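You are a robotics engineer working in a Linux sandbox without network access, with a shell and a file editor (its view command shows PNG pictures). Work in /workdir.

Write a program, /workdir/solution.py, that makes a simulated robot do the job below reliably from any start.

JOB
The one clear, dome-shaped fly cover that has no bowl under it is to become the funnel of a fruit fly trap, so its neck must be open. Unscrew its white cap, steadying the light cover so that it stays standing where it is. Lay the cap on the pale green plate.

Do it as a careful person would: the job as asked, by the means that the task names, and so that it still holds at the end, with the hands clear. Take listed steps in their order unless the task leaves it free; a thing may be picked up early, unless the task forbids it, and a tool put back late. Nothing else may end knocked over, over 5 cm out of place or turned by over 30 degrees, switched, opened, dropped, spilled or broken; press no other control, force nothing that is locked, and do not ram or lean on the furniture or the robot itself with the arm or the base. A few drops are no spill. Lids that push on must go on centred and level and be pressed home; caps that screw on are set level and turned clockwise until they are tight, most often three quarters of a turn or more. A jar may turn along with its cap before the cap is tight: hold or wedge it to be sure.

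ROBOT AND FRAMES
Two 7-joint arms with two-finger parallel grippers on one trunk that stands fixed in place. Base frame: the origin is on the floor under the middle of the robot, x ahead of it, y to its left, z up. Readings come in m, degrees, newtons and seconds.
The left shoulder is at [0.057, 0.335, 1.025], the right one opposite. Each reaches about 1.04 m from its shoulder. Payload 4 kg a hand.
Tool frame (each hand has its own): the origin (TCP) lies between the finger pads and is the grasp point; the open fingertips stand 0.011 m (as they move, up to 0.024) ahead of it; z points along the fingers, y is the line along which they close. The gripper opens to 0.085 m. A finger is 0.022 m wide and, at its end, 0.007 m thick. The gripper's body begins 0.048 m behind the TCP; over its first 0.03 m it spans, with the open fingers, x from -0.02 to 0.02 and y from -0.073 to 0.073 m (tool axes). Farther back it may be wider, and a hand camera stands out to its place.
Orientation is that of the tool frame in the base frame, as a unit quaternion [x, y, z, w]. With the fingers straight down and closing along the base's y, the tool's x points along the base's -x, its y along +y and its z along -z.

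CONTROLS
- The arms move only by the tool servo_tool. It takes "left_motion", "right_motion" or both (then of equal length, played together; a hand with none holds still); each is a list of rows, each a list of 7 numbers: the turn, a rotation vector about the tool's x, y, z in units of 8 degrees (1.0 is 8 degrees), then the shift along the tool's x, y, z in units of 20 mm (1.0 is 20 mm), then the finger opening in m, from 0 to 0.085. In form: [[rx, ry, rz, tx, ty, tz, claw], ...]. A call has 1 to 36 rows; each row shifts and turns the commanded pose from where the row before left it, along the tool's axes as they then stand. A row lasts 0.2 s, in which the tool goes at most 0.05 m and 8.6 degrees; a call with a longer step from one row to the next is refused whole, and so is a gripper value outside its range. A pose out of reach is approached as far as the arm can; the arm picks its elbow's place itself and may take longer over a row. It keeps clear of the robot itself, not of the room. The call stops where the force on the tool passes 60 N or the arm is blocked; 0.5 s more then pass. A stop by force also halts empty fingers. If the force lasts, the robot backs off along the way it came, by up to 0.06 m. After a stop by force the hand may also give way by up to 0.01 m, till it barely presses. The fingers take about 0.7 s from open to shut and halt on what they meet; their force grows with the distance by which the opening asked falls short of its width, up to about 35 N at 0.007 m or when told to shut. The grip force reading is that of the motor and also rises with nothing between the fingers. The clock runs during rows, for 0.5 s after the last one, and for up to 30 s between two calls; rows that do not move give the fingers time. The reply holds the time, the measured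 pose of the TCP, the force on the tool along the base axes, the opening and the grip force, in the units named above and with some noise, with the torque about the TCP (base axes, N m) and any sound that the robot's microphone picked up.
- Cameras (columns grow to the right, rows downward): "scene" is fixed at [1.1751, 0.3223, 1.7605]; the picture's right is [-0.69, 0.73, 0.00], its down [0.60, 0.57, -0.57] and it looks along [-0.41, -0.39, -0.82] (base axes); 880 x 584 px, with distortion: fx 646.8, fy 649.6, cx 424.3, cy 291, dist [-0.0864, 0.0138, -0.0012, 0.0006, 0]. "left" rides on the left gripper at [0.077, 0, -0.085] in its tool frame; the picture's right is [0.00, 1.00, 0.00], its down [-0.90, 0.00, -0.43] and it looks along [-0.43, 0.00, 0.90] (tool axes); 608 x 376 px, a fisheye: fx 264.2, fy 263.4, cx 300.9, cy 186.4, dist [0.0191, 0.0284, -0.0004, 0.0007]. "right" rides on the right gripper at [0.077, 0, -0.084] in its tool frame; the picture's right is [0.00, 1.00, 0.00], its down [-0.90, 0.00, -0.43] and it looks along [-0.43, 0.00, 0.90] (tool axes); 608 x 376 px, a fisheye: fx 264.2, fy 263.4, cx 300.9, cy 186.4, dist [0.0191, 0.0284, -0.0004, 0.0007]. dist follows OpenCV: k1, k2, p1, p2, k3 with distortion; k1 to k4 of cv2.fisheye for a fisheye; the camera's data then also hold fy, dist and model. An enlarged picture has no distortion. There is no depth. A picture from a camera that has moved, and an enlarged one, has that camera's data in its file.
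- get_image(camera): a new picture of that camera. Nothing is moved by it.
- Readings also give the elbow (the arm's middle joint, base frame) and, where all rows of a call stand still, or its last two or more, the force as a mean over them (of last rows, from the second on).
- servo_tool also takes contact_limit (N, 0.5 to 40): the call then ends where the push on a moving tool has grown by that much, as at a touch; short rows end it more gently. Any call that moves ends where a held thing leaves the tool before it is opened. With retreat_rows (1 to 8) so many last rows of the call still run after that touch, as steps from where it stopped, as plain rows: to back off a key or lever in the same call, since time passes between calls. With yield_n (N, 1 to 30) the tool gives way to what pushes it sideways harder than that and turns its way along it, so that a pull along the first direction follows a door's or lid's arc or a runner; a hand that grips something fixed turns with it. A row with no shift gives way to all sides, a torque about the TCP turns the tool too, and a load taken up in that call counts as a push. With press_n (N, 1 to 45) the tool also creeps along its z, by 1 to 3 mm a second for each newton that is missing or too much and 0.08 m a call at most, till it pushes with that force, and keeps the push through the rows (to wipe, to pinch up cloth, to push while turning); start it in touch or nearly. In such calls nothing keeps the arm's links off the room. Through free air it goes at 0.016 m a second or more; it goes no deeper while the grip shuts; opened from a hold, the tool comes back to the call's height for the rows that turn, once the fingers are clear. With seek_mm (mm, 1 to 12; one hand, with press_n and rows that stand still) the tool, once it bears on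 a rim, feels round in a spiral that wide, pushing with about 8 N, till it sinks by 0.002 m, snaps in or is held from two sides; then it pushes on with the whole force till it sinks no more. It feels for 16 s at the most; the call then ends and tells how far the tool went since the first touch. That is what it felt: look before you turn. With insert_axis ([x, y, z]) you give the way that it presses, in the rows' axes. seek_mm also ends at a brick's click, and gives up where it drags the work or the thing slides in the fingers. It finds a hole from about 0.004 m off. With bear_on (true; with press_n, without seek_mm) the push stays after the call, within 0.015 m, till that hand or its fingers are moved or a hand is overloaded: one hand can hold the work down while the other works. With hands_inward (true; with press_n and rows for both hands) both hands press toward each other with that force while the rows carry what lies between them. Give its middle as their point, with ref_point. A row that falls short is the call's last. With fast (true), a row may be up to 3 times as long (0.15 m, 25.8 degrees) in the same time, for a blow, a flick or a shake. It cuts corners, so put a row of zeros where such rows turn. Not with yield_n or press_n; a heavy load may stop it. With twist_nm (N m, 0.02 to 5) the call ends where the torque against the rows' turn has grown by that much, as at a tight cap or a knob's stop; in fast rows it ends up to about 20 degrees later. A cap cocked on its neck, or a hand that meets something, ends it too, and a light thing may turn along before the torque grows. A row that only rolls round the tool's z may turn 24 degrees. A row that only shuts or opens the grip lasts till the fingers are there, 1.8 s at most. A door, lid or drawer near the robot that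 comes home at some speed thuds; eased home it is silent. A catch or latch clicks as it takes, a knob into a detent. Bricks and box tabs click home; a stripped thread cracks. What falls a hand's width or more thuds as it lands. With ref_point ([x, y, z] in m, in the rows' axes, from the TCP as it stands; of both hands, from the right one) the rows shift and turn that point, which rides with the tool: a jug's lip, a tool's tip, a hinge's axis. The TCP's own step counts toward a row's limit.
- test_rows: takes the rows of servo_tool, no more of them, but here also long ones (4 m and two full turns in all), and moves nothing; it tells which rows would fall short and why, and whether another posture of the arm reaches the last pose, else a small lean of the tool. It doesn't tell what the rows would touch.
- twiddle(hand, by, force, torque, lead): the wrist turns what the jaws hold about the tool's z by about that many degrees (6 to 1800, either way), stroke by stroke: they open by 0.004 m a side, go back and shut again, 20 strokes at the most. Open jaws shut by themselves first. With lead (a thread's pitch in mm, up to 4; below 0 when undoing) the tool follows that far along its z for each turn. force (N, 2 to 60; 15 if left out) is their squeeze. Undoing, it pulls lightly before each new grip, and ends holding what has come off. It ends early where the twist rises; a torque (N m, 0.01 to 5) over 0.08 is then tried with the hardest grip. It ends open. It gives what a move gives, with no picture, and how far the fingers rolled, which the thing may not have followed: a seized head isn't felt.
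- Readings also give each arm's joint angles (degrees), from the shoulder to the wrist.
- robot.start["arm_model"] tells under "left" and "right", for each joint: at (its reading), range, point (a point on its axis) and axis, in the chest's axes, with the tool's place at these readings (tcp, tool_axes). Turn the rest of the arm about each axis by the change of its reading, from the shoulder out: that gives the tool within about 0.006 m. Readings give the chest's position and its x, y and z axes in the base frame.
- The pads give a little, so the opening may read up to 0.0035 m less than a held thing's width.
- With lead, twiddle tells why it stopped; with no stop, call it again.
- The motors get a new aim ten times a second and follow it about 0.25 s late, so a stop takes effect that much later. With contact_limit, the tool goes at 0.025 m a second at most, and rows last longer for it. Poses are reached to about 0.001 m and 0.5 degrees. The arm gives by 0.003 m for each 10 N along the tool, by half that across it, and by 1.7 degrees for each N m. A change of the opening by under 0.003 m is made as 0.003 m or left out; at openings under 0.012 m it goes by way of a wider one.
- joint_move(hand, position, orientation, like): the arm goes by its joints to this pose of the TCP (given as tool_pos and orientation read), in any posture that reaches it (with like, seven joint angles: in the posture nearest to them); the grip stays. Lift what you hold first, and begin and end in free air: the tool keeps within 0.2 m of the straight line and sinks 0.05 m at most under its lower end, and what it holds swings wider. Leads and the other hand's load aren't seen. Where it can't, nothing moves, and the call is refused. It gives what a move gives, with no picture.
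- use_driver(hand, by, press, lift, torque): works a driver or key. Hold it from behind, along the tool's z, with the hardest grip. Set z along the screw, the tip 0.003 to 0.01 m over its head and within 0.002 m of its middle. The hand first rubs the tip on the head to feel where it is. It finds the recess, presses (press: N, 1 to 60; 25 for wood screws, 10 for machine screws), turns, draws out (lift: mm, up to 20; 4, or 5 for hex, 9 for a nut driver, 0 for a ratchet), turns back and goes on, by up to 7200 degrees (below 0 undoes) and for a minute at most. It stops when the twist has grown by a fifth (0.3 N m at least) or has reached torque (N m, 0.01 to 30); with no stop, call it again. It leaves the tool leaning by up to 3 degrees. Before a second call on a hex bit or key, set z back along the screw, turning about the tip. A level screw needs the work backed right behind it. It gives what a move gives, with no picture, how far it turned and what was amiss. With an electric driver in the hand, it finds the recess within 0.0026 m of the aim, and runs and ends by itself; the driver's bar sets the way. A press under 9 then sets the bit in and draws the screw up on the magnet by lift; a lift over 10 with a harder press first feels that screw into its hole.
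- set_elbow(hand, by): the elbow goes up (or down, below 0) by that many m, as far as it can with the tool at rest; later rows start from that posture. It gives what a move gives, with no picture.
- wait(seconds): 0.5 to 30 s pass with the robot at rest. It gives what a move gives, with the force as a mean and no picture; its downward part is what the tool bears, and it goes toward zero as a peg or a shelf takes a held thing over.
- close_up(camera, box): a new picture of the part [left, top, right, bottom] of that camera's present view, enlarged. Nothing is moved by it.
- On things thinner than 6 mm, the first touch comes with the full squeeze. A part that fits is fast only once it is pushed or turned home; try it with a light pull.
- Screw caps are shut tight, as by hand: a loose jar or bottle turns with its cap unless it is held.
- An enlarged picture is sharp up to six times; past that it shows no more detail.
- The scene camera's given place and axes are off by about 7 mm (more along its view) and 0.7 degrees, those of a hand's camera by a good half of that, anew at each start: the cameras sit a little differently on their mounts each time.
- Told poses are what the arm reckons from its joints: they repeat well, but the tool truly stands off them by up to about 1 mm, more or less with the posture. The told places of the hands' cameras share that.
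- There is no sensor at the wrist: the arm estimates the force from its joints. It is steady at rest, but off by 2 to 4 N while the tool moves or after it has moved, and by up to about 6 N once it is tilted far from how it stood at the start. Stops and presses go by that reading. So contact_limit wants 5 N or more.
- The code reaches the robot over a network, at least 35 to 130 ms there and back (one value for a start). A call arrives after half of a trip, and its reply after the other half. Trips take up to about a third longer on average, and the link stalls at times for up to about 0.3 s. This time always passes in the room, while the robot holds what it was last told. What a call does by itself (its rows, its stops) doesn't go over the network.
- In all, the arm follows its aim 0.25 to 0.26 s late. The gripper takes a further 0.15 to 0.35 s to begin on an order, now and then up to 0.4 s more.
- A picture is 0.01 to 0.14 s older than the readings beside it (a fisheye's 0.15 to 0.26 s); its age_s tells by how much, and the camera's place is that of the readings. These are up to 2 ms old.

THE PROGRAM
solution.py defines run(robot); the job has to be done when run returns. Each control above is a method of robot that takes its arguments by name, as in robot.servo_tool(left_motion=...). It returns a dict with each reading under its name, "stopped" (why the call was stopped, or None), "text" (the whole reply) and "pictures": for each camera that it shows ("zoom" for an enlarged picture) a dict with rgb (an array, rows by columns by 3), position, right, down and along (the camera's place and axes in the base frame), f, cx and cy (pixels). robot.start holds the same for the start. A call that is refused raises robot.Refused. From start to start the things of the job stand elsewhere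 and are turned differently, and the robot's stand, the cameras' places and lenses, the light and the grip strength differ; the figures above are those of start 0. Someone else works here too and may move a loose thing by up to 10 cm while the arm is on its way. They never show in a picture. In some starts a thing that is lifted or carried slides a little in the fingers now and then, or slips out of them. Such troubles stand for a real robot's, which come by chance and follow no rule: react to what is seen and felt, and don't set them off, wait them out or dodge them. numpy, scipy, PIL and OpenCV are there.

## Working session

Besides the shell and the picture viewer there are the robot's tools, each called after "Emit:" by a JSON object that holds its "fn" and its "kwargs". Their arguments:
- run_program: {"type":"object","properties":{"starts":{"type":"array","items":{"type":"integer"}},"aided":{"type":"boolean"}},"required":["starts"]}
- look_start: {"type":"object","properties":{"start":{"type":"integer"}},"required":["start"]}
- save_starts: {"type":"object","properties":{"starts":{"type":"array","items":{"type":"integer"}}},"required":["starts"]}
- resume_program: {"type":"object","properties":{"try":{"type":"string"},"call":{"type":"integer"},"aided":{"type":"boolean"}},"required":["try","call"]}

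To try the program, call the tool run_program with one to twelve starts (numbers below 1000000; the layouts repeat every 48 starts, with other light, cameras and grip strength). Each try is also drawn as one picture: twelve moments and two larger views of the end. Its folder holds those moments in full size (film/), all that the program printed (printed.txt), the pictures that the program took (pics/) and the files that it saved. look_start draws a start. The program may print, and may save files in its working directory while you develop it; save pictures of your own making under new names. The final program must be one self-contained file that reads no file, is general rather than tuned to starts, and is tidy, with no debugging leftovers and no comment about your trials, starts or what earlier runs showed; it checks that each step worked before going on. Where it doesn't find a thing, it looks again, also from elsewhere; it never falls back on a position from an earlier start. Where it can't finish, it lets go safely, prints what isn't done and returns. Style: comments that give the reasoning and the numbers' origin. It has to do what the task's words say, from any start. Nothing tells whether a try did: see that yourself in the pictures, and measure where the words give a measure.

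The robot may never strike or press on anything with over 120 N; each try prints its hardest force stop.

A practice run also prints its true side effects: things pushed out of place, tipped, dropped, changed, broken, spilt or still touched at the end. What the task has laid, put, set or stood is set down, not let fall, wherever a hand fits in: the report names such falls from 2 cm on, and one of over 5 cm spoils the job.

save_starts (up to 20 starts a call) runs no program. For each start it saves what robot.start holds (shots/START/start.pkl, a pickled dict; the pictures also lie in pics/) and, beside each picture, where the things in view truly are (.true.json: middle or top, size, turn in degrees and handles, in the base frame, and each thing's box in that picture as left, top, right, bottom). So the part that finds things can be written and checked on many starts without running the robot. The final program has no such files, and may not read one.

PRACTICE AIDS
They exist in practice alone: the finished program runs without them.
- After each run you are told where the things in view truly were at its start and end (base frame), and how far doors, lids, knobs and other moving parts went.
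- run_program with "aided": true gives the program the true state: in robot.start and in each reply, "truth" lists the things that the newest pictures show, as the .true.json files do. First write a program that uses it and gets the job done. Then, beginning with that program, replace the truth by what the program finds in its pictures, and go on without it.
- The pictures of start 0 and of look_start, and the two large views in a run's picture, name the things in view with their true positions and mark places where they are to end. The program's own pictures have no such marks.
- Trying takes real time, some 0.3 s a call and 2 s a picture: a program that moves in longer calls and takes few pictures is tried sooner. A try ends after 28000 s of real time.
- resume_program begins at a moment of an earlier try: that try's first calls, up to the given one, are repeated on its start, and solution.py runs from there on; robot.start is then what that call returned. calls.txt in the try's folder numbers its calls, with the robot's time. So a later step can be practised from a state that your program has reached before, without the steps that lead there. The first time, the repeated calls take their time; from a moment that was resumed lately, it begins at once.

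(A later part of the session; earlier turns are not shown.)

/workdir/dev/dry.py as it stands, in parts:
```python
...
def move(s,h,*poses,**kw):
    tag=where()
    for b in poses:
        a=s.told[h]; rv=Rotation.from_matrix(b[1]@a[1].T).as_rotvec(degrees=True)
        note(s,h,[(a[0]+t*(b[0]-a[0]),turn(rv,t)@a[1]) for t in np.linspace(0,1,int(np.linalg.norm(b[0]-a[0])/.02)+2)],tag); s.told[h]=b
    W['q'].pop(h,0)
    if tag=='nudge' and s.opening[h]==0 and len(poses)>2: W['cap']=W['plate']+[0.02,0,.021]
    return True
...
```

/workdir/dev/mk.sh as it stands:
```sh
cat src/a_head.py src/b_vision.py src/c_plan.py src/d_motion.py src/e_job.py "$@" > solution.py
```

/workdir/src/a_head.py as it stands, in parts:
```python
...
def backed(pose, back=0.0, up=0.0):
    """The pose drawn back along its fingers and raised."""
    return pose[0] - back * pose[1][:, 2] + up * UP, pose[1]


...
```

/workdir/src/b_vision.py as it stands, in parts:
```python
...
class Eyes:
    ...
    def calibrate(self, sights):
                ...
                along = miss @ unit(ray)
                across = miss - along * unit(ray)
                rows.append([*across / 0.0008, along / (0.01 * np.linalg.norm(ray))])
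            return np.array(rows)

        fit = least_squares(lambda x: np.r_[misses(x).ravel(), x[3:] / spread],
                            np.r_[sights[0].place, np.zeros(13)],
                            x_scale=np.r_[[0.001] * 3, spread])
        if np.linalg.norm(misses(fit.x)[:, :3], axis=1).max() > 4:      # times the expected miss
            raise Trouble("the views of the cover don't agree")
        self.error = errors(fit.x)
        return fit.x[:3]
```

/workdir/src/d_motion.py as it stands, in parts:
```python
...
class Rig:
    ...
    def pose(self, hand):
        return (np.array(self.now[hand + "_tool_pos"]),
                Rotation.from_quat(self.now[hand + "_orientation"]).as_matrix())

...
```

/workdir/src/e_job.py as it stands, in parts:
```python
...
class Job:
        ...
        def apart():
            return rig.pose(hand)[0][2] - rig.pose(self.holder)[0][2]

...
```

```bash
cd /workdir && cat src/e_job.py
```

```text
# ---------------------------------------------------------------- the job

# Where the left hand looks from, as (place, dip); the right one mirrors it. At the first,
# where it also waits, it is ahead of its shoulder and 0.4 m over the table.
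LOOKOUTS = (((0.55, 0.33, 1.15), 30), ((0.62, 0.20, 1.22), 45), ((0.66, 0.45, 1.25), 35))
# Near views of the cap as (outward swing, dip, roll): far enough apart to fix it to 1 mm.
NEAR_VIEWS = ((15, 30, 60), (15, 30, -60), (5, 60, 0))
WORKSPACE = np.array([0.7, 0.0]), 0.75      # middle and radius of all that the arms reach
ROUNDS = 12                                 # four do where nothing comes between


class Job:
    """What is known of the things and the hands, and the steps of the work."""

    def __init__(self, robot):
        self.rig = Rig(robot)
        self.arms, self.eyes = self.rig.arms, Eyes(self.rig)
        self.views = []                     # the whole pictures of the last look round
        self.table = USUAL_TABLE
        self.top = self.yaw = None          # the top of the shut cap, and the loop's azimuth
        self.plate = None                   # its middle, on the table
        self.holder = self.carrier = None   # the hands on the loop and on the loose cap
        self.turned = 0                     # how far the cap has been unscrewed
        self.nudged = False
        self.undone = "the cap is still on the cover"

    def step(self):
        """See how things stand, and do what comes next."""
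        self.look_round()
        if self.find_cover().shut:
            self.undone = "the cap is still on the cover"
            self.measure_cover()
            self.look_round()
            self.find_plate()
            self.open_cover()
            return
        self.undone = "the cap is off, but it is not seen on the plate"
        self.find_plate()
        cap = self.cap_on_plate(nearer_hand(self.arms, self.plate))
        if cap is None:
            self.fetch_cap()
            return
        # In the well it lies flat; 7 mm more are for the picture's error and the well's soft
        # edge. Once it has been pushed as far as the arm reaches, anywhere inside the rim does.
        limit = PLATE_R - CAP_R if self.nudged else WELL_R - CAP_R + 0.007
        if level_distance(cap, self.plate) < limit:
            self.undone = None
        else:
            self.undone = "the cap is off, but it lies on the plate's rim"
            self.nudge(cap)

    # -- looking

    def look_round(self, lookout=0):
        for hand in HANDS:
            self.stand_by(hand, lookout)
        # Views from other lookouts add up; the scene camera counts once.
        self.views = [pic for pic in self.views if lookout and pic["camera"] != "scene"]
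        self.views += [self.eyes.picture(camera) for camera in CAMERAS]

    def search(self, name, least, *finders):
        """What the pictures agree on with that score, from other lookouts if need be."""
        for lookout in range(len(LOOKOUTS)):
            if lookout:
                self.look_round(lookout)
            results = [agreed([find for pic in self.views for find in finder(pic)])
                       for finder in finders]
            best, score = max(results, key=lambda result: result[1])
            if score >= least:
                return best
        raise Trouble(f"{name} is not in sight")

    def find_cover(self):
        middle, span = WORKSPACE
        if self.turned:     # it is known by now; someone may have moved it by 10 cm
            middle, span = self.top, 0.15
        middle = at_height(middle, self.table + COVER_H)
        finders = [lambda pic: filter(is_empty, covers_in(pic, middle, span, shut=True))]
        if self.turned:
            finders.append(lambda pic: covers_in(pic, middle, span, shut=False))
        # Cap and loop give up to 1 each in a view: this asks for a perfect view, or for two.
        cover = self.search("the empty cover", 1.8, *finders)
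        self.top = cover.place
        return cover

    def find_plate(self):
        middle, span = at_height(WORKSPACE[0], self.table), WORKSPACE[1]
        # Rim and hue give up to 1 each in a view: one that shows two thirds of the plate does.
        self.plate = self.search("the plate", 1.3, lambda pic: plates_in(pic, middle, span)).place

    def sight_cover(self, hand):
        """The cover as a hand sees it from where it waits, and from near."""
        rig, arm, sights = self.rig, self.arms[hand], []
        for view in (None, *NEAR_VIEWS):
            if view:
                swing, dip, roll = view
                axes = facing(arm.bearing(self.top) - swing * SIDE[hand], dip, roll * SIDE[hand])
                # From 0.19 m the fingers stay over the cap's height, wherever the cover is moved.
                pose = within_reach(arm, backed((self.top, axes), 0.19))
                (rig.swing if view is NEAR_VIEWS[0] else rig.move)(hand, pose)
            pic = self.eyes.picture(hand, self.top, 0.12)
            sights += covers_in(pic, self.top, 0.05, shut=True)[:1]
        self.stand_by(hand)
        if len(sights) < 2:
            raise Trouble("the cover is not where it was")
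        self.eyes.white[hand] = np.median([sight.white for sight in sights], axis=0)
        return sights

    def measure_cover(self):
        """Near looks with both hands give the cap's place, the loop's and the table's height."""
        sights = [sight for hand in HANDS for sight in self.sight_cover(hand)]
        self.top = self.eyes.calibrate(sights) - self.rise()
        if not self.turned:     # later on, the cap's rise is only reckoned
            self.table = self.top[2] - COVER_H
        scores = ndimage.gaussian_filter1d(sum(sight.loop for sight in sights), 1.5, mode="wrap")
        self.yaw = float(np.argmax(scores))

    def rise(self, more=0.0):
        """How far the thread has lifted the cap, or will have after so many more degrees."""
        return THREAD_RISE * min((self.turned + more) / THREAD_TURN, 1) * UP

    def cap_on_cover(self, hand):
        """Where a hand just over the cap sees its shut top; None if off by over twice the play."""
        top = self.top + self.rise()
        caps = rings(self.eyes.picture(hand, top, 0.06), top, 0.012, CAP_R, 0.5)
        return caps[0].place - self.rise() if caps else None

    def check_cover(self, *hands):
        """The fingers have 6 mm of play and a light cover gives way unfelt, so look first.

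        From afar the cap's near edge may be faint. Half of its round will do at the known place.
        """
        top = self.top + self.rise()
        for hand in hands:
            pic = self.eyes.picture(hand, top, 0.06)
            caps = rings(pic, top, 0.015, CAP_R, 0.4, least_share=0.45)
            if caps and level_distance(caps[0].place, top) < 0.005:
                return
        raise Trouble("the cover is not where it was")

    def see_plate(self, hand):
        """Find the plate anew from near, in case it has been moved by up to 10 cm."""
        plates = plates_in(self.eyes.picture(hand, self.plate, 0.22), self.plate, 0.13)
        if not plates:
            raise Trouble("the plate is not where it was")
        self.plate = plates[0].place
        return plates[0]

    def cap_on_plate(self, hand):
        """Where the cap's top is seen on the plate, or None."""
        plate = self.see_plate(hand)
        # Glare on the plate has the cap's hue, but is brighter than the cap gets.
        caps = caps_in(plate.pic, self.plate + (WELL_H + CAP_H) * UP, PLATE_R,
                       brightest=plate.brightness + 0.15)
        return caps[0].place if caps else None

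    def free_spot(self, hand, dip, start, other=None):
        """Pose that leaves the cap beside the cover with 5 cm of bare table round it, or None."""
        views = [pic for pic in self.views if pic["camera"] in HANDS]
        for spot, pose in resting_spots(self.arms, hand, dip, start, self.top, self.plate, other):
            around = circle(spot - CAP_H * UP, np.linspace(0.01, 0.05, 5))
            if any(is_wood(pic, around).mean() > 0.98 for pic in views):
                return pose
        return None

    # -- coming and going

    def stand_by(self, hand, lookout=0):
        place, dip = LOOKOUTS[lookout]
        pose = np.multiply(place, (1, SIDE[hand], 1)), facing(0.0, dip)
        if np.linalg.norm(self.rig.pose(hand)[0] - pose[0]) > 0.005:
            self.rig.swing(hand, pose)

    def over(self, hand, pose):
        """The pose raised so that a move by the joints, which may sag 5 cm, clears the cover."""
        p = at_height(pose[0], max(pose[0][2], self.table + COVER_H + 0.13))
        return within_reach(self.arms[hand], (p, pose[1]))

    def come_to(self, hand, pose, opening):
        self.rig.swing(hand, self.over(hand, pose))
        self.rig.opening[hand] = opening
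        self.rig.feel(hand, within_reach(self.arms[hand], pose))

    def clear_hands(self):
        """Let go of everything and withdraw; the hand on the loop steadies the cover till last."""
        rig = self.rig
        for hand in sorted(HANDS, key=lambda hand: hand == self.holder):
            if hand == self.carrier and rig.holds(hand, CAP_R):
                p, axes = rig.told[hand]
                self.set_down(hand, (at_height(p, self.table + CAP_H), axes))
            if rig.told[hand][0][2] < self.table + COVER_H + 0.1:
                on_loop = hand == self.holder
                rig.grip(hand, LOOP_OPEN if on_loop else max(rig.opening[hand], CAP_OPEN))
                # Fingers leave the loop level, and a cap upward, so as not to scrape the plate.
                lifted = backed(rig.told[hand], up=0 if on_loop else 0.03)
                out = within_reach(self.arms[hand], backed(lifted, 0.05))
                rig.move(hand, lifted, out, self.over(hand, out), step=0.025)
            self.stand_by(hand)
        self.holder = self.carrier = None

    # -- taking the cap off

    def take_cap(self, hand):
        self.rig.trim(hand)     # a hard stroke bends the arm by some mm, which outlast the grip
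        self.rig.grip(hand, CAP_SHUT)
        if not self.rig.holds(hand, CAP_R):
            raise Trouble("the cap is not between the fingers")

    def open_cover(self):
        """Plan both grips and the cap's way before anything is touched, then do it."""
        plan = plan_hands(self.arms, self.top, self.yaw, self.plate)
        if plan is None:
            self.turn_cover()
            return
        hand, dip = plan.turner, plan.dip
        hold = loop_grip(self.top, self.yaw, plan.holder, plan.spot, plan.azimuth)
        lifted = cap_grip(self.top + 0.03 * UP, (plan.first + plan.last) / 2, dip)
        spare = self.free_spot(hand, dip, lifted, placed(hand_shape(2 * LOOP_R), hold))
        direct = can_lay(self.arms, hand, dip, self.plate)
        if not (direct or spare):
            raise Trouble("there is no free place for the cap")
        jut = jut_for(self.arms[hand], dip, self.plate) if direct else 0.0
        self.hold_loop(plan, hold)
        self.unscrew(plan, jut)
        self.undone = "the cap is off, but it is not on the plate"
        self.put_away(hand, dip, jut, spare)

    def turn_cover(self):
        """Where no hand reaches the loop, turn the cover on its spot by its cap, as little as does.

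        24 degrees at a time stay under the 30 that count as out of place.
        """
        rig, hand = self.rig, nearer_hand(self.arms, self.top)
        for angle in sorted([*range(-24, 25, 3), -45, 45, -70, 70], key=abs):
            if angle and plan_hands(self.arms, self.top, self.yaw + angle, self.plate):
                break
        else:
            raise Trouble("the cover stands where the two hands don't get at it")
        angle = np.sign(angle) * min(abs(angle) + 2, 24)    # the loop's azimuth is good to 2
        middle = self.arms[hand].bearing(self.top)
        self.reach_round_cap(hand, middle - angle / 2, FLAT_DIP)
        self.take_cap(hand)
        rig.go(hand, *[cap_grip(self.top + self.rise(), middle + share * angle, FLAT_DIP)
                       for share in (-0.25, 0, 0.25, 0.5)])

    def hold_loop(self, plan, hold):
        rig, hand, way = self.rig, plan.holder, loop_way(hold)
        self.holder = hand
        for each in HANDS:
            self.stand_by(each)
        self.come_to(hand, way[0], LOOP_OPEN)
        for poses in (way[1:2], way[2:]):
            self.check_cover(plan.turner, hand)
            rig.feel(hand, *poses)
        rig.grip(hand, 0)
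        self.check_hold()

    def check_hold(self):
        if not self.rig.holds(self.holder, LOOP_R):
            raise Trouble("the loop is not between the fingers")

    def reach_round_cap(self, hand, azimuth, dip):
        self.come_to(hand, cap_way(cap_grip(self.top, azimuth, dip))[0], CAP_OPEN)
        top = self.cap_on_cover(hand)
        if top is None:
            raise Trouble("the cover is not where it was")
        self.top = top
        self.rig.feel(hand, *cap_way(cap_grip(top + self.rise(), azimuth, dip))[1:])

    def unscrew(self, plan, jut):
        """Turn the cap counter-clockwise in strokes, round its own axis, till it comes off.

        The twist that frees a tight cap may swing the cover some mm round its pinched loop.
        So each stroke takes the cap where it is seen, and ends with it back in its old place.
        """
        rig, hand, home = self.rig, plan.turner, self.top
        azimuth = middle = (plan.first + plan.last) / 2

        def arc(start, end, shift, out):
            shares = np.linspace(0, 1, int(abs(end - start) / 7) + 2)[1:]     # a row each
            return [cap_grip(self.top + self.rise() + share * shift,
                             start + share * (end - start), plan.dip, out) for share in shares]

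        self.reach_round_cap(hand, middle, plan.dip)
        goal = max(THREAD_TURN + 40, self.turned)       # 40 degrees for what the pads slip
        limit = goal + 360
        while self.turned < limit:
            # The last stroke ends halfway, where the arm has the most room for the lift.
            last = self.turned + middle - plan.first >= goal
            out = jut if last else 0.0
            rig.go(hand, *arc(azimuth, plan.first, 0, out))
            self.take_cap(hand)
            azimuth = middle if last else plan.last
            shift = home - self.top + self.rise(azimuth - plan.first) - self.rise()
            stroke = arc(plan.first, azimuth, shift, out)
            self.turned += azimuth - plan.first
            self.top = home
            rig.go(hand, *stroke)
            self.check_hold()
            if last:
                if self.lift_off(hand):
                    return
                goal = self.turned + 90
            rig.grip(hand, CAP_OPEN)
            top = self.cap_on_cover(hand)
            if top is not None:
                self.top = top
        raise Trouble("the cap doesn't come off")

    def lift_off(self, hand):
        """Lift the cap if it is free, and tell whether it was.

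        One that still threads keeps the two hands together. Their heights show that far
        better than their forces do, as a stretched arm pulls weakly.
        """
        rig, seat = self.rig, self.rig.told[hand]

        def apart():
            return rig.pose(hand)[0][2] - rig.pose(self.holder)[0][2]

        before = apart()
        for height in (0.01, 0.03):
            rig.move(hand, backed(seat, up=height), step=0.003)
            if not rig.holds(hand, CAP_R):
                raise Trouble("the cap has slipped out of the fingers")
            # The loop gives up to 3 mm in its pinch; a free cap dragging on the neck lags as much.
            if apart() - before < 0.6 * height or not rig.holds(self.holder, LOOP_R):
                rig.go(hand, seat, step=0.003)
                self.check_hold()
                return False
        self.carrier = hand
        return True

    # -- putting the cap down

    def carry(self, hand, goal):
        rig = self.rig
        arrived = rig.move(hand, *carrying_way(self.arms[hand], rig.told[hand], goal, self.top))
        if not rig.holds(hand, CAP_R):
            raise Trouble("the cap has slipped out of the fingers")
        if not arrived:
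            raise Trouble(f"the {hand} hand fell short or was stopped")

    def set_down(self, hand, pose):
        """Lower to a touch, or to 2 mm over the pose: a push on the plate's rim would tip it."""
        self.rig.move(hand, backed(pose, up=0.014), step=0.015, contact_limit=10)
        self.rig.move(hand, backed(pose, up=0.002), step=0.003, contact_limit=6)
        self.rig.grip(hand, CAP_OPEN)
        self.carrier = None

    def bring_over_plate(self, hand, dip, jut):
        """Carry the cap on till a look finds the plate under it; returns the pose that lays it."""
        for _ in range(3):
            expected = self.plate
            self.carry(hand, laying_place(self.arms[hand], dip, jut, expected, self.top))
            self.see_plate(hand)
            if level_distance(self.plate, expected) < 0.015:    # the lowering can make up for that
                return laying_place(self.arms[hand], dip, jut, self.plate, self.top)
        raise Trouble("the plate doesn't stay in its place")

    def put_away(self, hand, dip, jut, spare):
        """Lay the cap on the plate, or on the table for another grip and another look."""
        if can_lay(self.arms, hand, dip, self.plate):
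            try:
                self.set_down(hand, self.bring_over_plate(hand, dip, jut))
                return
            except Trouble as trouble:
                if not (spare and self.rig.holds(hand, CAP_R)):
                    raise
                print(f"The cap goes on the table first: {trouble}.")
        self.carry(hand, spare)
        self.set_down(hand, spare)

    def fetch_cap(self):
        """Take the cap off the table, where it was left or has fallen, and put it away."""
        middle = at_height((self.top + self.plate) / 2, self.table + CAP_H)
        # One view gives 2 at the most, and in one the neck or another cover's cap may pass for it.
        cap = self.search("the cap", 2.1, lambda pic: caps_in(pic, middle, 0.55)).place
        hand, dip = plan_pick(self.arms, cap, self.top, self.plate)
        arm = self.arms[hand]
        grip = table_grip(arm, cap, dip, self.top, self.plate)
        direct = can_lay(self.arms, hand, dip, self.plate)
        spare = grip if direct else self.free_spot(hand, dip, grip)
        if spare is None:
            raise Trouble("there is no free place for the cap")
        jut = jut_for(arm, dip, self.plate) if direct else 0.0
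        for each in HANDS:      # where the cap lies on the idle hand's side, that one moves out
            in_the_way = each != hand and cap[1] * SIDE[each] > 0.15
            self.stand_by(each, 2 if in_the_way else 0)
        self.come_to(hand, cap_way(grip)[0], PICK_OPEN)
        caps = caps_in(self.eyes.picture(hand, cap, 0.09), cap, 0.03)
        grip = caps and table_grip(arm, caps[0].place, dip, self.top, self.plate, jut)
        if not grip:
            raise Trouble("the cap is not where it was")
        self.rig.feel(hand, *cap_way(grip)[1:])
        self.take_cap(hand)
        self.carrier = hand
        self.put_away(hand, dip, jut, spare)

    def nudge(self, cap):
        """A far plate's well is beyond the held cap, so the fingertips push it down the slope."""
        rig, hand = self.rig, nearer_hand(self.arms, self.plate)
        self.nudged = True
        way = nudging_way(self.arms[hand], self.plate, cap, self.top)
        self.come_to(hand, backed(way[0], 0.04, 0.05), PICK_OPEN)
        cap = self.cap_on_plate(hand)
        if cap is None:
            raise Trouble("the cap is not where it was")
        way = nudging_way(self.arms[hand], self.plate, cap, self.top)
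        rig.grip(hand, 0)
        rig.feel(hand, way[0])
        rig.move(hand, *way[1:], step=0.005)
        rig.move(hand, backed(way[0], 0.02, 0.01), step=0.02)


def run(robot):
    job = Job(robot)
    for _ in range(ROUNDS):
        for action in (job.step, job.clear_hands):
            try:
                action()
            except (Trouble, robot.Refused) as trouble:
                print(f"Trouble: {trouble}.")
        if job.undone is None:
            print("Done: the cover stands with its neck open, and its cap lies on the plate.")
            return
    print(f"Not done: {job.undone}.")
```

```bash
cd /workdir && ls runs | tail -5 && ls runs/$(ls runs | tail -1) && cat dev/trace.py && d=$(ls -d runs/*1097* | tail -1) && echo $d && grep -n -i "lift\|apart" $d/trace.txt | head -20
```

```text
024_start1100
024_start1101
025_start1071
025_start1089
025_start1097
calls.txt
film
film.png
pics
printed.txt
solution.py
trace.txt


import builtins, traceback, pickle
np.set_printoptions(precision=4, suppress=True, linewidth=200)
_out = None
def _log(*a):
    global _out
    _out = _out or open('trace.txt', 'w')
    builtins.print(*a, file=_out, flush=True)
def print(*a):
    builtins.print(*a); _log('!!', *a)
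Rig.force = lambda s, h: np.array(s.now[h + '_wrist_force'])
_servo, _swing = Rig.servo, Rig.swing
def _brief(s, h):
    p, R = s.pose(h); tp, tR = s.told[h]
    g = gap(*[placed(hand_shape(min(.085, max(0, s.width(k)))), s.pose(k)) for k in HANDS])
    return 't%.0f %s p%s e%s %.1f F%s w%.4f q%s gap%.0f' % (s.now['time_s'], h[0], np.round(p, 3), np.round((p - tp) * 1e3, 1), np.degrees(Rotation.from_matrix(R @ tR.T).magnitude()), np.round(s.force(h), 1), s.width(h), np.round(s.now[h + '_joint angles']).astype(int), g * 1e3)
def _servo2(s, h, rows, **kw):
    ok = _servo(s, h, rows, **kw)
    o = HANDS[h == 'left']
    x = [l for l in s.now['text'].split('\n') if not l.startswith(('left_', 'right_', 'chest', 'time_s', 'left joints', 'right joints', 'stopped'))]
    _log('mv' if len(rows) > 1 else 'gr', _brief(s, h), 'oF', np.round(s.force(o), 1), 'oz %.4f' % s.pose(o)[0][2], s.now['stopped'] or '', x if any(x) else '', '' if ok else 'SHORT')
    return ok
def _swing2(s, h, pose, *a):
    _swing(s, h, pose, *a); _log('jm', _brief(s, h), 'half' if a else '')
Rig.servo, Rig.swing = _servo2, _swing2
TRUE = {}
class _Robot:
    def __init__(s, r): s.r = r
    def __getattr__(s, k):
        f = getattr(s.r, k)
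        if k not in ('get_image', 'close_up'): return f
        def g(**kw):
            rep = f(**kw); t = rep.get('truth')
            if t:
                if isinstance(t, dict): t = t.get('things', sum([v if isinstance(v, list) else v.get('things', []) for v in t.values() if not isinstance(v, float)], []))
                TRUE.update({x['name'][-5:].strip(): x for x in t if x['name'].startswith(('dip bowl cover', 'green side'))})
            return rep
        return g
def _wrap(cls, name):
    f = getattr(cls, name)
    def g(s, *a, **k):
        try:
            r = f(s, *a, **k)
        finally:
            x = ''
            if TRUE: x = ' TRUE ' + ' '.join('%s%s y%s t%s' % (n, t['centre'], t.get('yaw'), t.get('tilt')) for n, t in TRUE.items())
        _log('##', name, np.round(r, 4) if isinstance(r, np.ndarray) else 'sc %.2f' % r.score if hasattr(r, 'score') else '' if r is None else r, 'top', s.top, 'yaw', s.yaw, 'plate', s.plate, 'turned %.0f' % s.turned, x)
        return r
    setattr(cls, name, g)
for _n in ('find_cover', 'find_plate', 'measure_cover', 'cap_on_cover', 'check_cover', 'see_plate', 'cap_on_plate', 'lift_off'):
    _wrap(Job, _n)
_agreed, _plan, _lsq = agreed, plan_hands, least_squares
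def agreed(finds):
    r = _agreed(finds); _log('   agreed %.2f' % r[1], *['%s %.2f %s' % (f.pic['camera'][0], f.score, f.place.round(3)) for f in finds]); return r
def plan_hands(*a):
    r = _plan(*a); _log('   plan', r and {k: (round(float(v)) if isinstance(v, float) else v) for k, v in vars(r).items()}); return r
def least_squares(f, x0, **k):
    r = _lsq(f, x0, **k)
    if len(x0) == 16: _log('   calib', r.x, np.linalg.norm(r.fun[:-13].reshape(-1, 4)[:, :3], axis=1).round(1), r.fun[:-13].reshape(-1, 4)[:, 3].round(1))
    return r
_run = run
def run(robot):
    try:
        _run(_Robot(robot))
    except Exception:
        print(traceback.format_exc()[-600:])
runs/025_start1097
68:## lift_off False top [ 0.8219 -0.0582  0.9031] yaw 25.0 plate [ 1.097  -0.2729  0.7531] turned 338 
87:## lift_off False top [ 0.8219 -0.0582  0.9031] yaw 25.0 plate [ 1.097  -0.2729  0.7531] turned 468 
105:## lift_off True top [ 0.8219 -0.0582  0.9031] yaw 25.0 plate [ 1.097  -0.2729  0.7531] turned 598 
```

```bash
cd /workdir && sed -n 10,110p runs/025_start1097/trace.txt | cut -c1-190
```

```text
mv t52 r p[ 0.699 -0.147  0.995] e[ 0.   0.  -0.4] 0.4 F[ 0.4  0.4 -3.8] w0.0852 q[-20  36 -35 108  43 -15 -73] gap412 oF [-2.7  1.6  0.8] oz 1.1497   
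mv t56 r p[ 0.748 -0.093  1.065] e[-0.5 -0.   0.4] 0.5 F[ 1.2 -0.1 -1.7] w0.0852 q[ -5  50 -63  54  52  67 -18] gap341 oF [-2.  -0.1  1.4] oz 1.1498   
jm t61 r p[ 0.55 -0.33  1.15] e[0. 0. 0.] 0.0 F[ 0.9 -0.1 -3.8] w0.0852 q[  0  -8   0 124  -8   4   8] gap513 
   calib [ 0.8219 -0.0582  0.9031  0.0036 -0.0003 -0.0001  0.0007  0.0416  0.0118 -0.0712 -0.0051 -0.0035  0.0007  0.0199 -0.2406 -0.0467] [0.1 2.7 3.5 0.8 0.3 3.1 2.6] [ 0.   0.2 -0.3  0.5 
## measure_cover  top [ 0.8219 -0.0582  0.9031] yaw 25.0 plate None turned 0 
   agreed 3.87 s 1.92 [ 1.106 -0.273  0.753] r 1.94 [ 1.097 -0.273  0.753]
## find_plate  top [ 0.8219 -0.0582  0.9031] yaw 25.0 plate [ 1.097  -0.2729  0.7531] turned 0 
   plan {'score': 171, 'holder': 'left', 'spot': (0.068, 0.008), 'azimuth': -62, 'turner': 'right', 'dip': 24, 'first': -8, 'last': 44}
jm t70 l p[0.849 0.035 1.033] e[0. 0. 0.] 0.0 F[-0.4  0.5  2.1] w0.0852 q[  4  65   5  58  69 -68  44] gap400 
mv t72 l p[0.85  0.036 0.998] e[ 0.9  0.5 -0.3] 0.1 F[-1.1  0.8  2.9] w0.0188 q[  4  68   5  58  68 -69  47] gap413 oF [ 1.9  0.4 -3.6] oz 1.1496   
## check_cover  top [ 0.8219 -0.0582  0.9031] yaw 25.0 plate [ 1.097  -0.2729  0.7531] turned 0 
mv t78 l p[0.85  0.034 0.878] e[ 0.3 -0.6 -0.4] 0.1 F[-1.4  0.   2.9] w0.0188 q[  3  81   4  52  65 -71  54] gap468 oF [ 2.   0.3 -3.7] oz 1.1496   
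## check_cover  top [ 0.8219 -0.0582  0.9031] yaw 25.0 plate [ 1.097  -0.2729  0.7531] turned 0 
mv t82 l p[ 0.874 -0.009  0.878] e[ 0.7  0.1 -0.5] 0.2 F[-1.1  2.1  2.1] w0.0188 q[  7  85   4  42  65 -66  48] gap446 oF [ 1.9  0.3 -3.7] oz 1.1496   
gr t83 l p[ 0.874 -0.009  0.879] e[0.6 0.3 0.2] 0.1 F[-0.6  2.2  2.4] w0.0072 q[  7  85   4  42  65 -66  48] gap445 oF [ 1.9  0.3 -3.7] oz 1.1496   
jm t86 r p[ 0.771 -0.074  1.033] e[0. 0. 0.] 0.0 F[-0.2 -0.1 -3.3] w0.0852 q[ 21  35   1  97  -8 -18   6] gap121 
mv t88 r p[ 0.77  -0.076  0.986] e[-0.7 -1.7 -0.4] 0.2 F[ 0.  -0.4 -2.5] w0.0620 q[ 20  39   0 100  -7 -25   5] gap98 oF [-0.5  0.4  3.4] oz 0.8788   
## cap_on_cover [ 0.8225 -0.0582  0.9031] top [ 0.8219 -0.0582  0.9031] yaw 25.0 plate [ 1.097  -0.2729  0.7531] turned 0 
mv t94 r p[ 0.815 -0.062  0.907] e[ 0.2 -0.8  0.2] 0.4 F[ 0.4 -0.5 -1.6] w0.0620 q[ 20  52  -1  92  -6 -30   5] gap34 oF [-0.5  0.8  2.6] oz 0.8789   
mv t96 r p[ 0.814 -0.057  0.907] e[0.2 0.3 0.4] 0.1 F[ 0.4 -0.8 -2.2] w0.0620 q[ 63  71  63  81 -63   2  -2] gap24 oF [-1.5  0.4  3. ] oz 0.8792   
gr t97 r p[ 0.814 -0.057  0.907] e[-0.1 -0.2  0.8] 0.1 F[ 0.7 -1.1 -3.5] w0.0500 q[ 63  71  63  81 -63   2  -2] gap28 oF [-0.6  1.2  2.9] oz 0.8788   
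mv t100 r p[ 0.818 -0.067  0.912] e[ 2.4 -3.4  5.1] 1.3 F[-0.3 -1.9  1.7] w0.0500 q[-17  66 -48  82  43 -10  11] gap47 oF [-1.5  3.7  3. ] oz 0.8790   
gr t103 r p[ 0.818 -0.068  0.913] e[ 2.4 -4.1  5.7] 1.7 F[ 0.8  0.7 -3.3] w0.0616 q[-17  65 -47  82  43 -10  11] gap49 oF [-1.3  0.4  2.7] oz 0.8791   
## cap_on_cover [ 0.8241 -0.0628  0.9031] top [ 0.8219 -0.0582  0.9031] yaw 25.0 plate [ 1.097  -0.2729  0.7531] turned 52 
mv t106 r p[ 0.814 -0.058  0.902] e[-2.1  4.  -5. ] 1.5 F[ 2.  -0.5 -2.8] w0.0616 q[ 62  69  60  81 -57   1  -6] gap23 oF [-1.6  1.   2.6] oz 0.8792   
gr t108 r p[ 0.816 -0.061  0.907] e[-0.5  0.6 -0.3] 0.3 F[ 1.2 -0.2 -4.8] w0.0616 q[ 62  69  60  82 -57   0  -6] gap26 oF [-1.6  1.   2.7] oz 0.8791   
gr t111 r p[ 0.816 -0.061  0.907] e[-0.3  0.8 -0.2] 0.5 F[ 0.7  0.7 -3.4] w0.0496 q[ 62  69  60  82 -57  -1  -6] gap29 oF [-0.8 -1.7  3.3] oz 0.8789   
mv t113 r p[ 0.818 -0.067  0.911] e[ 2.5 -3.4  3.4] 1.0 F[ 0.7  0.2 -1.3] w0.0496 q[-17  66 -48  82  47  -9   7] gap46 oF [-3.3  1.4  2.8] oz 0.8779   
gr t115 r p[ 0.816 -0.063  0.907] e[-0.3  0.5 -1.1] 0.3 F[-0.2  0.3 -2.5] w0.0628 q[-17  67 -49  81  48  -8   7] gap48 oF [-1.6  0.4  4. ] oz 0.8790   
## cap_on_cover [ 0.8238 -0.0629  0.9031] top [ 0.8219 -0.0582  0.9031] yaw 25.0 plate [ 1.097  -0.2729  0.7531] turned 104 
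mv t119 r p[ 0.815 -0.062  0.908] e[-0.3 -0.7  0.4] 0.4 F[ 1.1  0.3 -4. ] w0.0628 q[ 62  70  61  82 -56   0  -8] gap27 oF [-1.8  0.5  3.1] oz 0.8786   
gr t120 r p[ 0.815 -0.061  0.908] e[-0.6  0.5  0.4] 0.4 F[ 1.5  2.  -3.5] w0.0496 q[ 62  70  61  82 -56   0  -8] gap29 oF [-1.5 -2.1  2.6] oz 0.8786   
mv t123 r p[ 0.818 -0.068  0.912] e[ 1.7 -3.6  4.2] 1.1 F[ 1.9  0.6 -1.5] w0.0496 q[-17  66 -48  82  46 -10   8] gap47 oF [-3.1  2.2  0.4] oz 0.8777   
gr t125 r p[ 0.818 -0.067  0.912] e[ 2.2 -3.1  4.1] 0.9 F[ 0.   1.  -3.9] w0.0624 q[-17  66 -48  82  46  -9   8] gap49 oF [-2.6  0.2  1.9] oz 0.8786   
## cap_on_cover [ 0.8238 -0.0628  0.9031] top [ 0.8219 -0.0582  0.9031] yaw 25.0 plate [ 1.097  -0.2729  0.7531] turned 156 
mv t129 r p[ 0.812 -0.06   0.904] e[-3.2  2.  -3.9] 0.6 F[ 1.  -1.4 -2.7] w0.0624 q[ 62  69  60  82 -53   0 -10] gap26 oF [-2.9  0.4  1.9] oz 0.8786   
gr t131 r p[ 0.816 -0.061  0.909] e[0.2 1.  0.7] 0.6 F[ 0.2 -0.4 -3.8] w0.0624 q[ 62  69  60  81 -53   1 -10] gap26 oF [-2.9  0.4  1.8] oz 0.8786   
gr t132 r p[ 0.816 -0.06   0.908] e[ 0.4  1.1 -0.5] 0.3 F[ 0.6  0.9 -3.8] w0.0496 q[ 62  70  60  81 -53   0 -10] gap29 oF [-2.1 -0.7  2. ] oz 0.8785   
mv t134 r p[ 0.819 -0.066  0.912] e[ 2.6 -1.9  3.6] 0.7 F[ 1.4 -0.4 -1.2] w0.0496 q[-17  66 -48  82  46  -9   8] gap46 oF [-1.9  2.   0.7] oz 0.8780   
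gr t136 r p[ 0.816 -0.064  0.909] e[0.4 0.3 0. ] 0.3 F[ 0.7  0.5 -3.3] w0.0624 q[-17  66 -50  81  47  -8   8] gap48 oF [0.6 0.8 2.4] oz 0.8789   
## cap_on_cover [ 0.8233 -0.0623  0.9031] top [ 0.8219 -0.0582  0.9031] yaw 25.0 plate [ 1.097  -0.2729  0.7531] turned 208 
mv t140 r p[ 0.815 -0.061  0.91 ] e[-0.6 -0.   0.6] 0.3 F[ 1.3 -0.4 -2.8] w0.0624 q[ 62  69  60  82 -53   0 -10] gap27 oF [-0.2  0.6  2.7] oz 0.8786   
gr t141 r p[ 0.815 -0.06   0.909] e[-0.6  1.   0.4] 0.4 F[ 1.5  1.4 -2.4] w0.0500 q[ 62  70  60  82 -53   0 -10] gap29 oF [ 0.2 -0.8  2.3] oz 0.8787   
mv t144 r p[ 0.818 -0.067  0.914] e[ 1.9 -2.8  4.6] 1.0 F[ 0.4 -0.1 -0.1] w0.0496 q[-17  65 -48  82  47 -10   7] gap47 oF [-1.8  3.  -0.7] oz 0.8784   
gr t145 r p[ 0.818 -0.067  0.914] e[ 1.8 -3.1  4.7] 0.8 F[ 0.   0.5 -2.8] w0.0624 q[-17  65 -48  82  47  -9   7] gap49 oF [-0.9  0.5  3.2] oz 0.8785   
## cap_on_cover [ 0.8233 -0.0619  0.9031] top [ 0.8219 -0.0582  0.9031] yaw 25.0 plate [ 1.097  -0.2729  0.7531] turned 260 
mv t149 r p[ 0.813 -0.058  0.905] e[-2.6  2.6 -4.5] 0.7 F[ 1.5 -1.8 -3.8] w0.0624 q[ 62  69  60  82 -53   0 -10] gap25 oF [-1.7  0.4  3.2] oz 0.8786   
gr t151 r p[ 0.815 -0.06   0.91 ] e[-0.1  0.9  0.2] 0.4 F[ 1.8 -1.2 -3.7] w0.0624 q[ 63  70  62  81 -54   2 -10] gap26 oF [-1.9  1.1  3.3] oz 0.8786   
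gr t153 r p[ 0.815 -0.06   0.91 ] e[-0.2  1.2  0.3] 0.4 F[ 1.4  0.5 -2.3] w0.0500 q[ 63  70  62  81 -54   2 -10] gap29 oF [-1.6 -0.3  2.3] oz 0.8785   
mv t155 r p[ 0.818 -0.066  0.914] e[ 1.7 -2.2  4.9] 0.4 F[ 0.6 -0.5 -0.6] w0.0500 q[-17  66 -49  82  48  -8   5] gap46 oF [-0.5  3.4 -0.5] oz 0.8781   
gr t157 r p[ 0.818 -0.066  0.915] e[ 1.5 -1.7  5.1] 0.5 F[ 1.   0.4 -2.8] w0.0624 q[-17  65 -48  82  48  -9   5] gap49 oF [-1.7  0.9  2.2] oz 0.8787   
## cap_on_cover [ 0.823  -0.0619  0.9031] top [ 0.8219 -0.0582  0.9031] yaw 25.0 plate [ 1.097  -0.2729  0.7531] turned 312 
mv t161 r p[ 0.813 -0.059  0.905] e[-1.7  1.6 -4.6] 0.9 F[ 0.8 -1.2 -2. ] w0.0624 q[ 62  69  60  82 -50   1 -13] gap25 oF [-0.7  0.6  2.5] oz 0.8786   
gr t163 r p[ 0.815 -0.06   0.91 ] e[ 0.1  0.5 -0.1] 0.3 F[ 2.  -1.1 -3.9] w0.0624 q[ 62  70  61  82 -50   0 -14] gap26 oF [-0.6  0.5  2.4] oz 0.8785   
gr t164 r p[ 0.815 -0.06   0.91 ] e[ 0.1  0.7 -0.1] 0.2 F[ 1.7 -1.5 -3.7] w0.0496 q[ 62  70  61  82 -50   0 -14] gap30 oF [-1.   0.4  1.9] oz 0.8786   
mv t166 r p[ 0.816 -0.062  0.913] e[ 1.8 -1.   3.1] 0.3 F[ 1.6 -1.3 -1.3] w0.0496 q[ 24  51   7  92  -1 -29  -5] gap36 oF [-2.4  1.6  1.9] oz 0.8781   
mv t167 r p[ 0.815 -0.061  0.918] e[ 0.5 -0.3 -1.6] 0.2 F[ 2.3 -0.9 -5.8] w0.0496 q[ 25  51   7  92  -1 -28  -5] gap36 oF [-2.5  2.3  3.1] oz 0.8799   
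mv t168 r p[ 0.815 -0.061  0.912] e[ 0.9 -0.2  2.9] 0.4 F[ 1.8 -1.8  0.3] w0.0496 q[ 25  51   7  92  -1 -29  -5] gap35 oF [-2.1  1.7  1.7] oz 0.8778   
## lift_off False top [ 0.8219 -0.0582  0.9031] yaw 25.0 plate [ 1.097  -0.2729  0.7531] turned 338 
gr t170 r p[ 0.814 -0.06   0.909] e[ 0.3  0.2 -0.5] 0.3 F[ 1.3  0.7 -3.5] w0.0624 q[ 25  52   7  92  -1 -29  -5] gap33 oF [-1.  -0.1  2.1] oz 0.8790   
## cap_on_cover [ 0.8219 -0.0591  0.9031] top [ 0.8219 -0.0582  0.9031] yaw 25.0 plate [ 1.097  -0.2729  0.7531] turned 338 
mv t172 r p[ 0.813 -0.058  0.91 ] e[-0.9  0.1  0.7] 0.2 F[ 2.2 -0.5 -4. ] w0.0624 q[ 63  70  62  82 -52   1 -12] gap25 oF [-1.3  1.6  1.9] oz 0.8785   
gr t174 r p[ 0.814 -0.058  0.909] e[-0.1 -0.3 -0.6] 0.4 F[ 0.3  0.2 -2.2] w0.0496 q[ 63  71  63  81 -53   2 -13] gap29 oF [-0.4  2.1  2.8] oz 0.8785   
mv t176 r p[ 0.817 -0.066  0.913] e[ 0.8 -1.8  3.6] 0.5 F[-1.7 -0.7  0.3] w0.0496 q[-16  64 -45  82  54 -10  -3] gap47 oF [-1.4  2.7  0.2] oz 0.8785   
gr t178 r p[ 0.815 -0.064  0.91 ] e[-0.7 -0.3  0. ] 0.3 F[-0.9  0.  -3.1] w0.0624 q[-16  64 -45  82  54 -11  -3] gap49 oF [-1.1  0.2  1.5] oz 0.8791   
## cap_on_cover [ 0.8225 -0.0613  0.9031] top [ 0.8219 -0.0582  0.9031] yaw 25.0 plate [ 1.097  -0.2729  0.7531] turned 390 
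mv t182 r p[ 0.815 -0.06   0.91 ] e[0.3 0.  0.7] 0.4 F[ 2.   0.1 -2.7] w0.0624 q[ 62  69  60  82 -41   0 -22] gap26 oF [-1.   1.4  2.4] oz 0.8788   
gr t183 r p[ 0.815 -0.06   0.91 ] e[0.4 0.  0. ] 0.4 F[ 1.7 -0.2 -3.9] w0.0496 q[ 62  69  60  82 -41   0 -22] gap30 oF [-0.6  1.4  2.6] oz 0.8788   
mv t186 r p[ 0.817 -0.066  0.914] e[ 1.3 -2.1  3.9] 0.5 F[0.2 0.3 0.2] w0.0496 q[-16  64 -46  82  56 -10  -4] gap46 oF [-0.3  2.2 -0.6] oz 0.8784   
gr t187 r p[ 0.817 -0.066  0.914] e[ 1.  -2.1  4. ] 0.5 F[ 0.3  1.9 -3.4] w0.0624 q[-16  64 -45  82  56 -11  -4] gap49 oF [-0.2 -0.8  1.5] oz 0.8787   
## cap_on_cover [ 0.8231 -0.0615  0.9031] top [ 0.8219 -0.0582  0.9031] yaw 25.0 plate [ 1.097  -0.2729  0.7531] turned 442 
mv t191 r p[ 0.814 -0.059  0.907] e[-1.5  1.7 -2.6] 0.4 F[ 2.2 -1.7 -3.3] w0.0624 q[ 62  70  61  81 -45   1 -19] gap26 oF [-1.  -0.3  1.9] oz 0.8787   
gr t193 r p[ 0.815 -0.061  0.91 ] e[-0.  -0.4  0.2] 0.5 F[ 2.  -0.1 -4. ] w0.0624 q[ 62  69  60  81 -45   0 -18] gap27 oF [-1.1 -0.5  2.1] oz 0.8787   
gr t194 r p[ 0.815 -0.06   0.91 ] e[-0.   0.   0.4] 0.4 F[ 0.8 -0.3 -3.5] w0.0496 q[ 62  70  61  82 -45   0 -19] gap30 oF [-0.9 -0.2  2.5] oz 0.8787   
mv t196 r p[ 0.815 -0.062  0.913] e[ 1.2 -1.   3.8] 0.7 F[ 3.1 -0.1 -1.4] w0.0496 q[ 25  51   8  92   0 -29  -6] gap35 oF [-3.5  0.9 -0.1] oz 0.8785   
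mv t197 r p[ 0.815 -0.062  0.919] e[ 0.9 -0.8 -1. ] 0.1 F[ 1.7 -0.5 -4.4] w0.0496 q[ 25  51   8  92   0 -28  -6] gap36 oF [-4.5  0.1  3.5] oz 0.8807   
mv t199 r p[ 0.815 -0.061  0.913] e[ 0.8 -0.6  3.6] 0.5 F[ 2.8  0.1 -0.3] w0.0496 q[ 25  51   8  92   0 -29  -6] gap35 oF [-3.1  1.7  0.1] oz 0.8774   
## lift_off False top [ 0.8219 -0.0582  0.9031] yaw 25.0 plate [ 1.097  -0.2729  0.7531] turned 468 
gr t200 r p[ 0.814 -0.061  0.91 ] e[-0.1  0.1  0.3] 0.2 F[-0.5  0.  -4.3] w0.0624 q[ 25  52   7  92   0 -29  -6] gap34 oF [0.3 0.1 2.7] oz 0.8788   
## cap_on_cover [ 0.8217 -0.0593  0.9031] top [ 0.8219 -0.0582  0.9031] yaw 25.0 plate [ 1.097  -0.2729  0.7531] turned 468 
mv t203 r p[ 0.813 -0.059  0.909] e[-0.9 -0.5 -0.5] 0.3 F[ 1.1  0.1 -2.1] w0.0624 q[ 63  70  61  82 -46   1 -18] gap26 oF [-0.7  0.   1.9] oz 0.8787   
gr t204 r p[ 0.813 -0.058  0.91 ] e[-0.4 -0.4 -0.1] 0.2 F[ 0.2  0.5 -2.4] w0.0496 q[ 63  70  61  81 -46   1 -18] gap30 oF [-1.2  0.4  2.5] oz 0.8785   
mv t207 r p[ 0.817 -0.066  0.913] e[ 0.7 -2.3  3.6] 0.4 F[-0.2 -0.3  0.5] w0.0496 q[-16  64 -46  82  53 -10  -1] gap47 oF [-1.2  3.2 -0.3] oz 0.8784   
gr t208 r p[ 0.815 -0.064  0.909] e[-0.6 -0.4 -0.3] 0.2 F[ 0.7 -0.1 -4. ] w0.0624 q[-16  65 -46  82  57 -10  -5] gap49 oF [-1.1  0.7  3.3] oz 0.8789   
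## cap_on_cover [ 0.8227 -0.0613  0.9031] top [ 0.8219 -0.0582  0.9031] yaw 25.0 plate [ 1.097  -0.2729  0.7531] turned 520 
mv t212 r p[ 0.815 -0.061  0.91 ] e[ 0.4 -0.7  0.9] 0.3 F[ 1.9 -1.  -3.1] w0.0624 q[ 62  69  61  82 -48   0 -16] gap26 oF [-0.3  1.9  3.1] oz 0.8788   
gr t213 r p[ 0.815 -0.06   0.91 ] e[ 0.3 -0.2  0.1] 0.3 F[ 1.1  0.1 -3.6] w0.0496 q[ 62  70  61  81 -48   1 -16] gap29 oF [-1.3 -0.5  2.6] oz 0.8786   
mv t216 r p[ 0.817 -0.066  0.914] e[ 1.4 -2.6  4.6] 0.7 F[ 0.4  0.1 -1. ] w0.0496 q[-15  64 -44  82  57 -11  -6] gap46 oF [-2.1  1.3 -0.3] oz 0.8785   
gr t217 r p[ 0.816 -0.065  0.91 ] e[ 0.  -0.8  0.3] 0.2 F[ 0.   1.6 -3.7] w0.0624 q[-15  64 -44  82  56 -12  -6] gap48 oF [-0.7  0.7  1.7] oz 0.8790   
## cap_on_cover [ 0.8228 -0.0616  0.9031] top [ 0.8219 -0.0582  0.9031] yaw 25.0 plate [ 1.097  -0.2729  0.7531] turned 572 
mv t222 r p[ 0.814 -0.061  0.908] e[-0.8 -0.5 -1.2] 0.4 F[ 2.1 -1.1 -2.6] w0.0624 q[ 62  69  60  82 -46   0 -17] gap27 oF [-0.8 -0.6  2.9] oz 0.8790   
gr t223 r p[ 0.814 -0.06   0.908] e[-0.8 -0.  -1.2] 0.4 F[ 2.6  0.9 -2. ] w0.0492 q[ 62  69  60  82 -46   0 -17] gap30 oF [-1.9 -1.5  3.7] oz 0.8784   
mv t224 r p[ 0.815 -0.062  0.912] e[ 0.7 -1.7  2.1] 0.5 F[ 1.3 -0.4 -0.8] w0.0492 q[ 26  51   8  92   1 -29  -7] gap36 oF [-2.6  1.2  0.3] oz 0.8782   
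mv t227 r p[ 0.814 -0.061  0.92 ] e[-0.2 -0.6  0.7] 0.4 F[ 2.2 -1.7 -5.3] w0.0492 q[ 26  50   8  92   1 -28  -7] gap38 oF [-2.8  1.5  2.6] oz 0.8794   
mv t229 r p[ 0.814 -0.06   0.94 ] e[-0.6  0.3  0.4] 0.4 F[ 0.1 -0.6 -5.3] w0.0492 q[ 26  48   8  92   1 -25  -7] gap44 oF [-0.6 -0.5  2.3] oz 0.8787   
## lift_off True top [ 0.8219 -0.0582  0.9031] yaw 25.0 plate [ 1.097  -0.2729  0.7531] turned 598 
mv t232 r p[ 1.066 -0.274  0.819] e[0.6 0.5 1.3] 0.6 F[ 1.3  0.5 -3.6] w0.0492 q[ 2 90 -8 16 13  8 -5] gap204 oF [-0.3 -0.2  1.8] oz 0.8787   
## see_plate sc 1.07 top [ 0.8219 -0.0582  0.9031] yaw 25.0 plate [ 1.088  -0.2782  0.7531] turned 598 
mv t236 r p[ 1.059 -0.28   0.791] e[-0.4 -0.5 -0.3] 0.5 F[ 2.2 -0.3 -3.8] w0.0492 q[ 2 91 -6 17 12  6 -6] gap206 oF [-0.3  0.1  1.8] oz 0.8787   
mv t237 r p[ 1.06  -0.28   0.781] e[ 0.4 -0.1  1.2] 0.3 F[ 2.4 -0.8 -0.8] w0.0492 q[ 2 93 -7 15 12  6 -6] gap205 oF [-0.3  0.2  1.7] oz 0.8788   
gr t238 r p[ 1.06  -0.28   0.779] e[ 0.  -0.1 -0.2] 0.5 F[ 1.4  0.1 -1.6] w0.0624 q[ 2 93 -4 15 12  6 -8] gap203 oF [-0.4  0.1  1.9] oz 0.8787   
```

```bash
cd /workdir && cp -r src dev/src_before_final && python - <<'E'
import re
p='src/e_job.py'; s=open(p).read()
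old="""        before = apart()
        for height in (0.01, 0.03):
            rig.move(hand, backed(seat, up=height), step=0.003)
"""
new="""        before = apart()
        ahead = max(rig.pose(hand)[0][2] - seat[0][2], 0)   # a cover that leans raises the hand
        for height in (0.01, 0.03):
            rig.move(hand, backed(seat, up=ahead + height), step=0.003)
"""
assert old in s
open(p,'w').write(s.replace(old,new))
p='src/b_vision.py'; s=open(p).read()
old="max() > 4:      # times the expected miss"
new="max() > 6:      # times the expected miss"
assert old in s
open(p,'w').write(s.replace(old,new))
E
sh dev/mk.sh dev/trace.py && time python dev/dry.py 0 2>&1 | tail -4
```

```text
40 2s  Done put 589 put 20
42 2s  Done put 759 put 63
44 2s  Done R put 59 R
46 2s  Done put 712 put 86
real	1m27.960s
user	1m27.795s
sys	0m0.275s
```

Emit:
{"fn": "run_program", "kwargs": {"starts": [1097]}}

```text
start 1097: the program ran to its end; ended at 200 s after 116 calls; force stops 0; side effects: none; picture: runs/026_start1097/film.png
truly, at the start (base frame, m): dip bowl cover middle [0.822, -0.059, 0.823], turned 26.0 degrees; green side plate middle [1.085, -0.277, 0.761], turned 43.0 degrees
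truly, at the end (base frame, m): dip bowl cover middle [0.823, -0.06, 0.823], turned 28.0 degrees; green side plate middle [1.082, -0.271, 0.761], turned 43.0 degrees
Done: the cover stands with its neck open, and its cap lies on the plate.
```

```bash
cd /workdir && grep -n "lift_off" runs/026_start1097/trace.txt | cut -c1-150; sh dev/mk.sh && tail -5 solution.py && grep -c "" solution.py && grep -n "open(\|pickle\|truth\|TRUE" solution.py | head; python -c "import ast;ast.parse(open('solution.py').read())"; awk 'length>100' solution.py | wc -l; md5sum solution.py
```

```text
67:## lift_off True top [ 0.822  -0.0583  0.903 ] yaw 25.0 plate [ 1.0967 -0.2734  0.753 ] turned 338 
                print(f"Trouble: {trouble}.")
        if job.undone is None:
            print("Done: the cover stands with its neck open, and its cap lies on the plate.")
            return
    print(f"Not done: {job.undone}.")
1340
0
377e1baa7d5428e9a355f27b572a0a9d  solution.py
```

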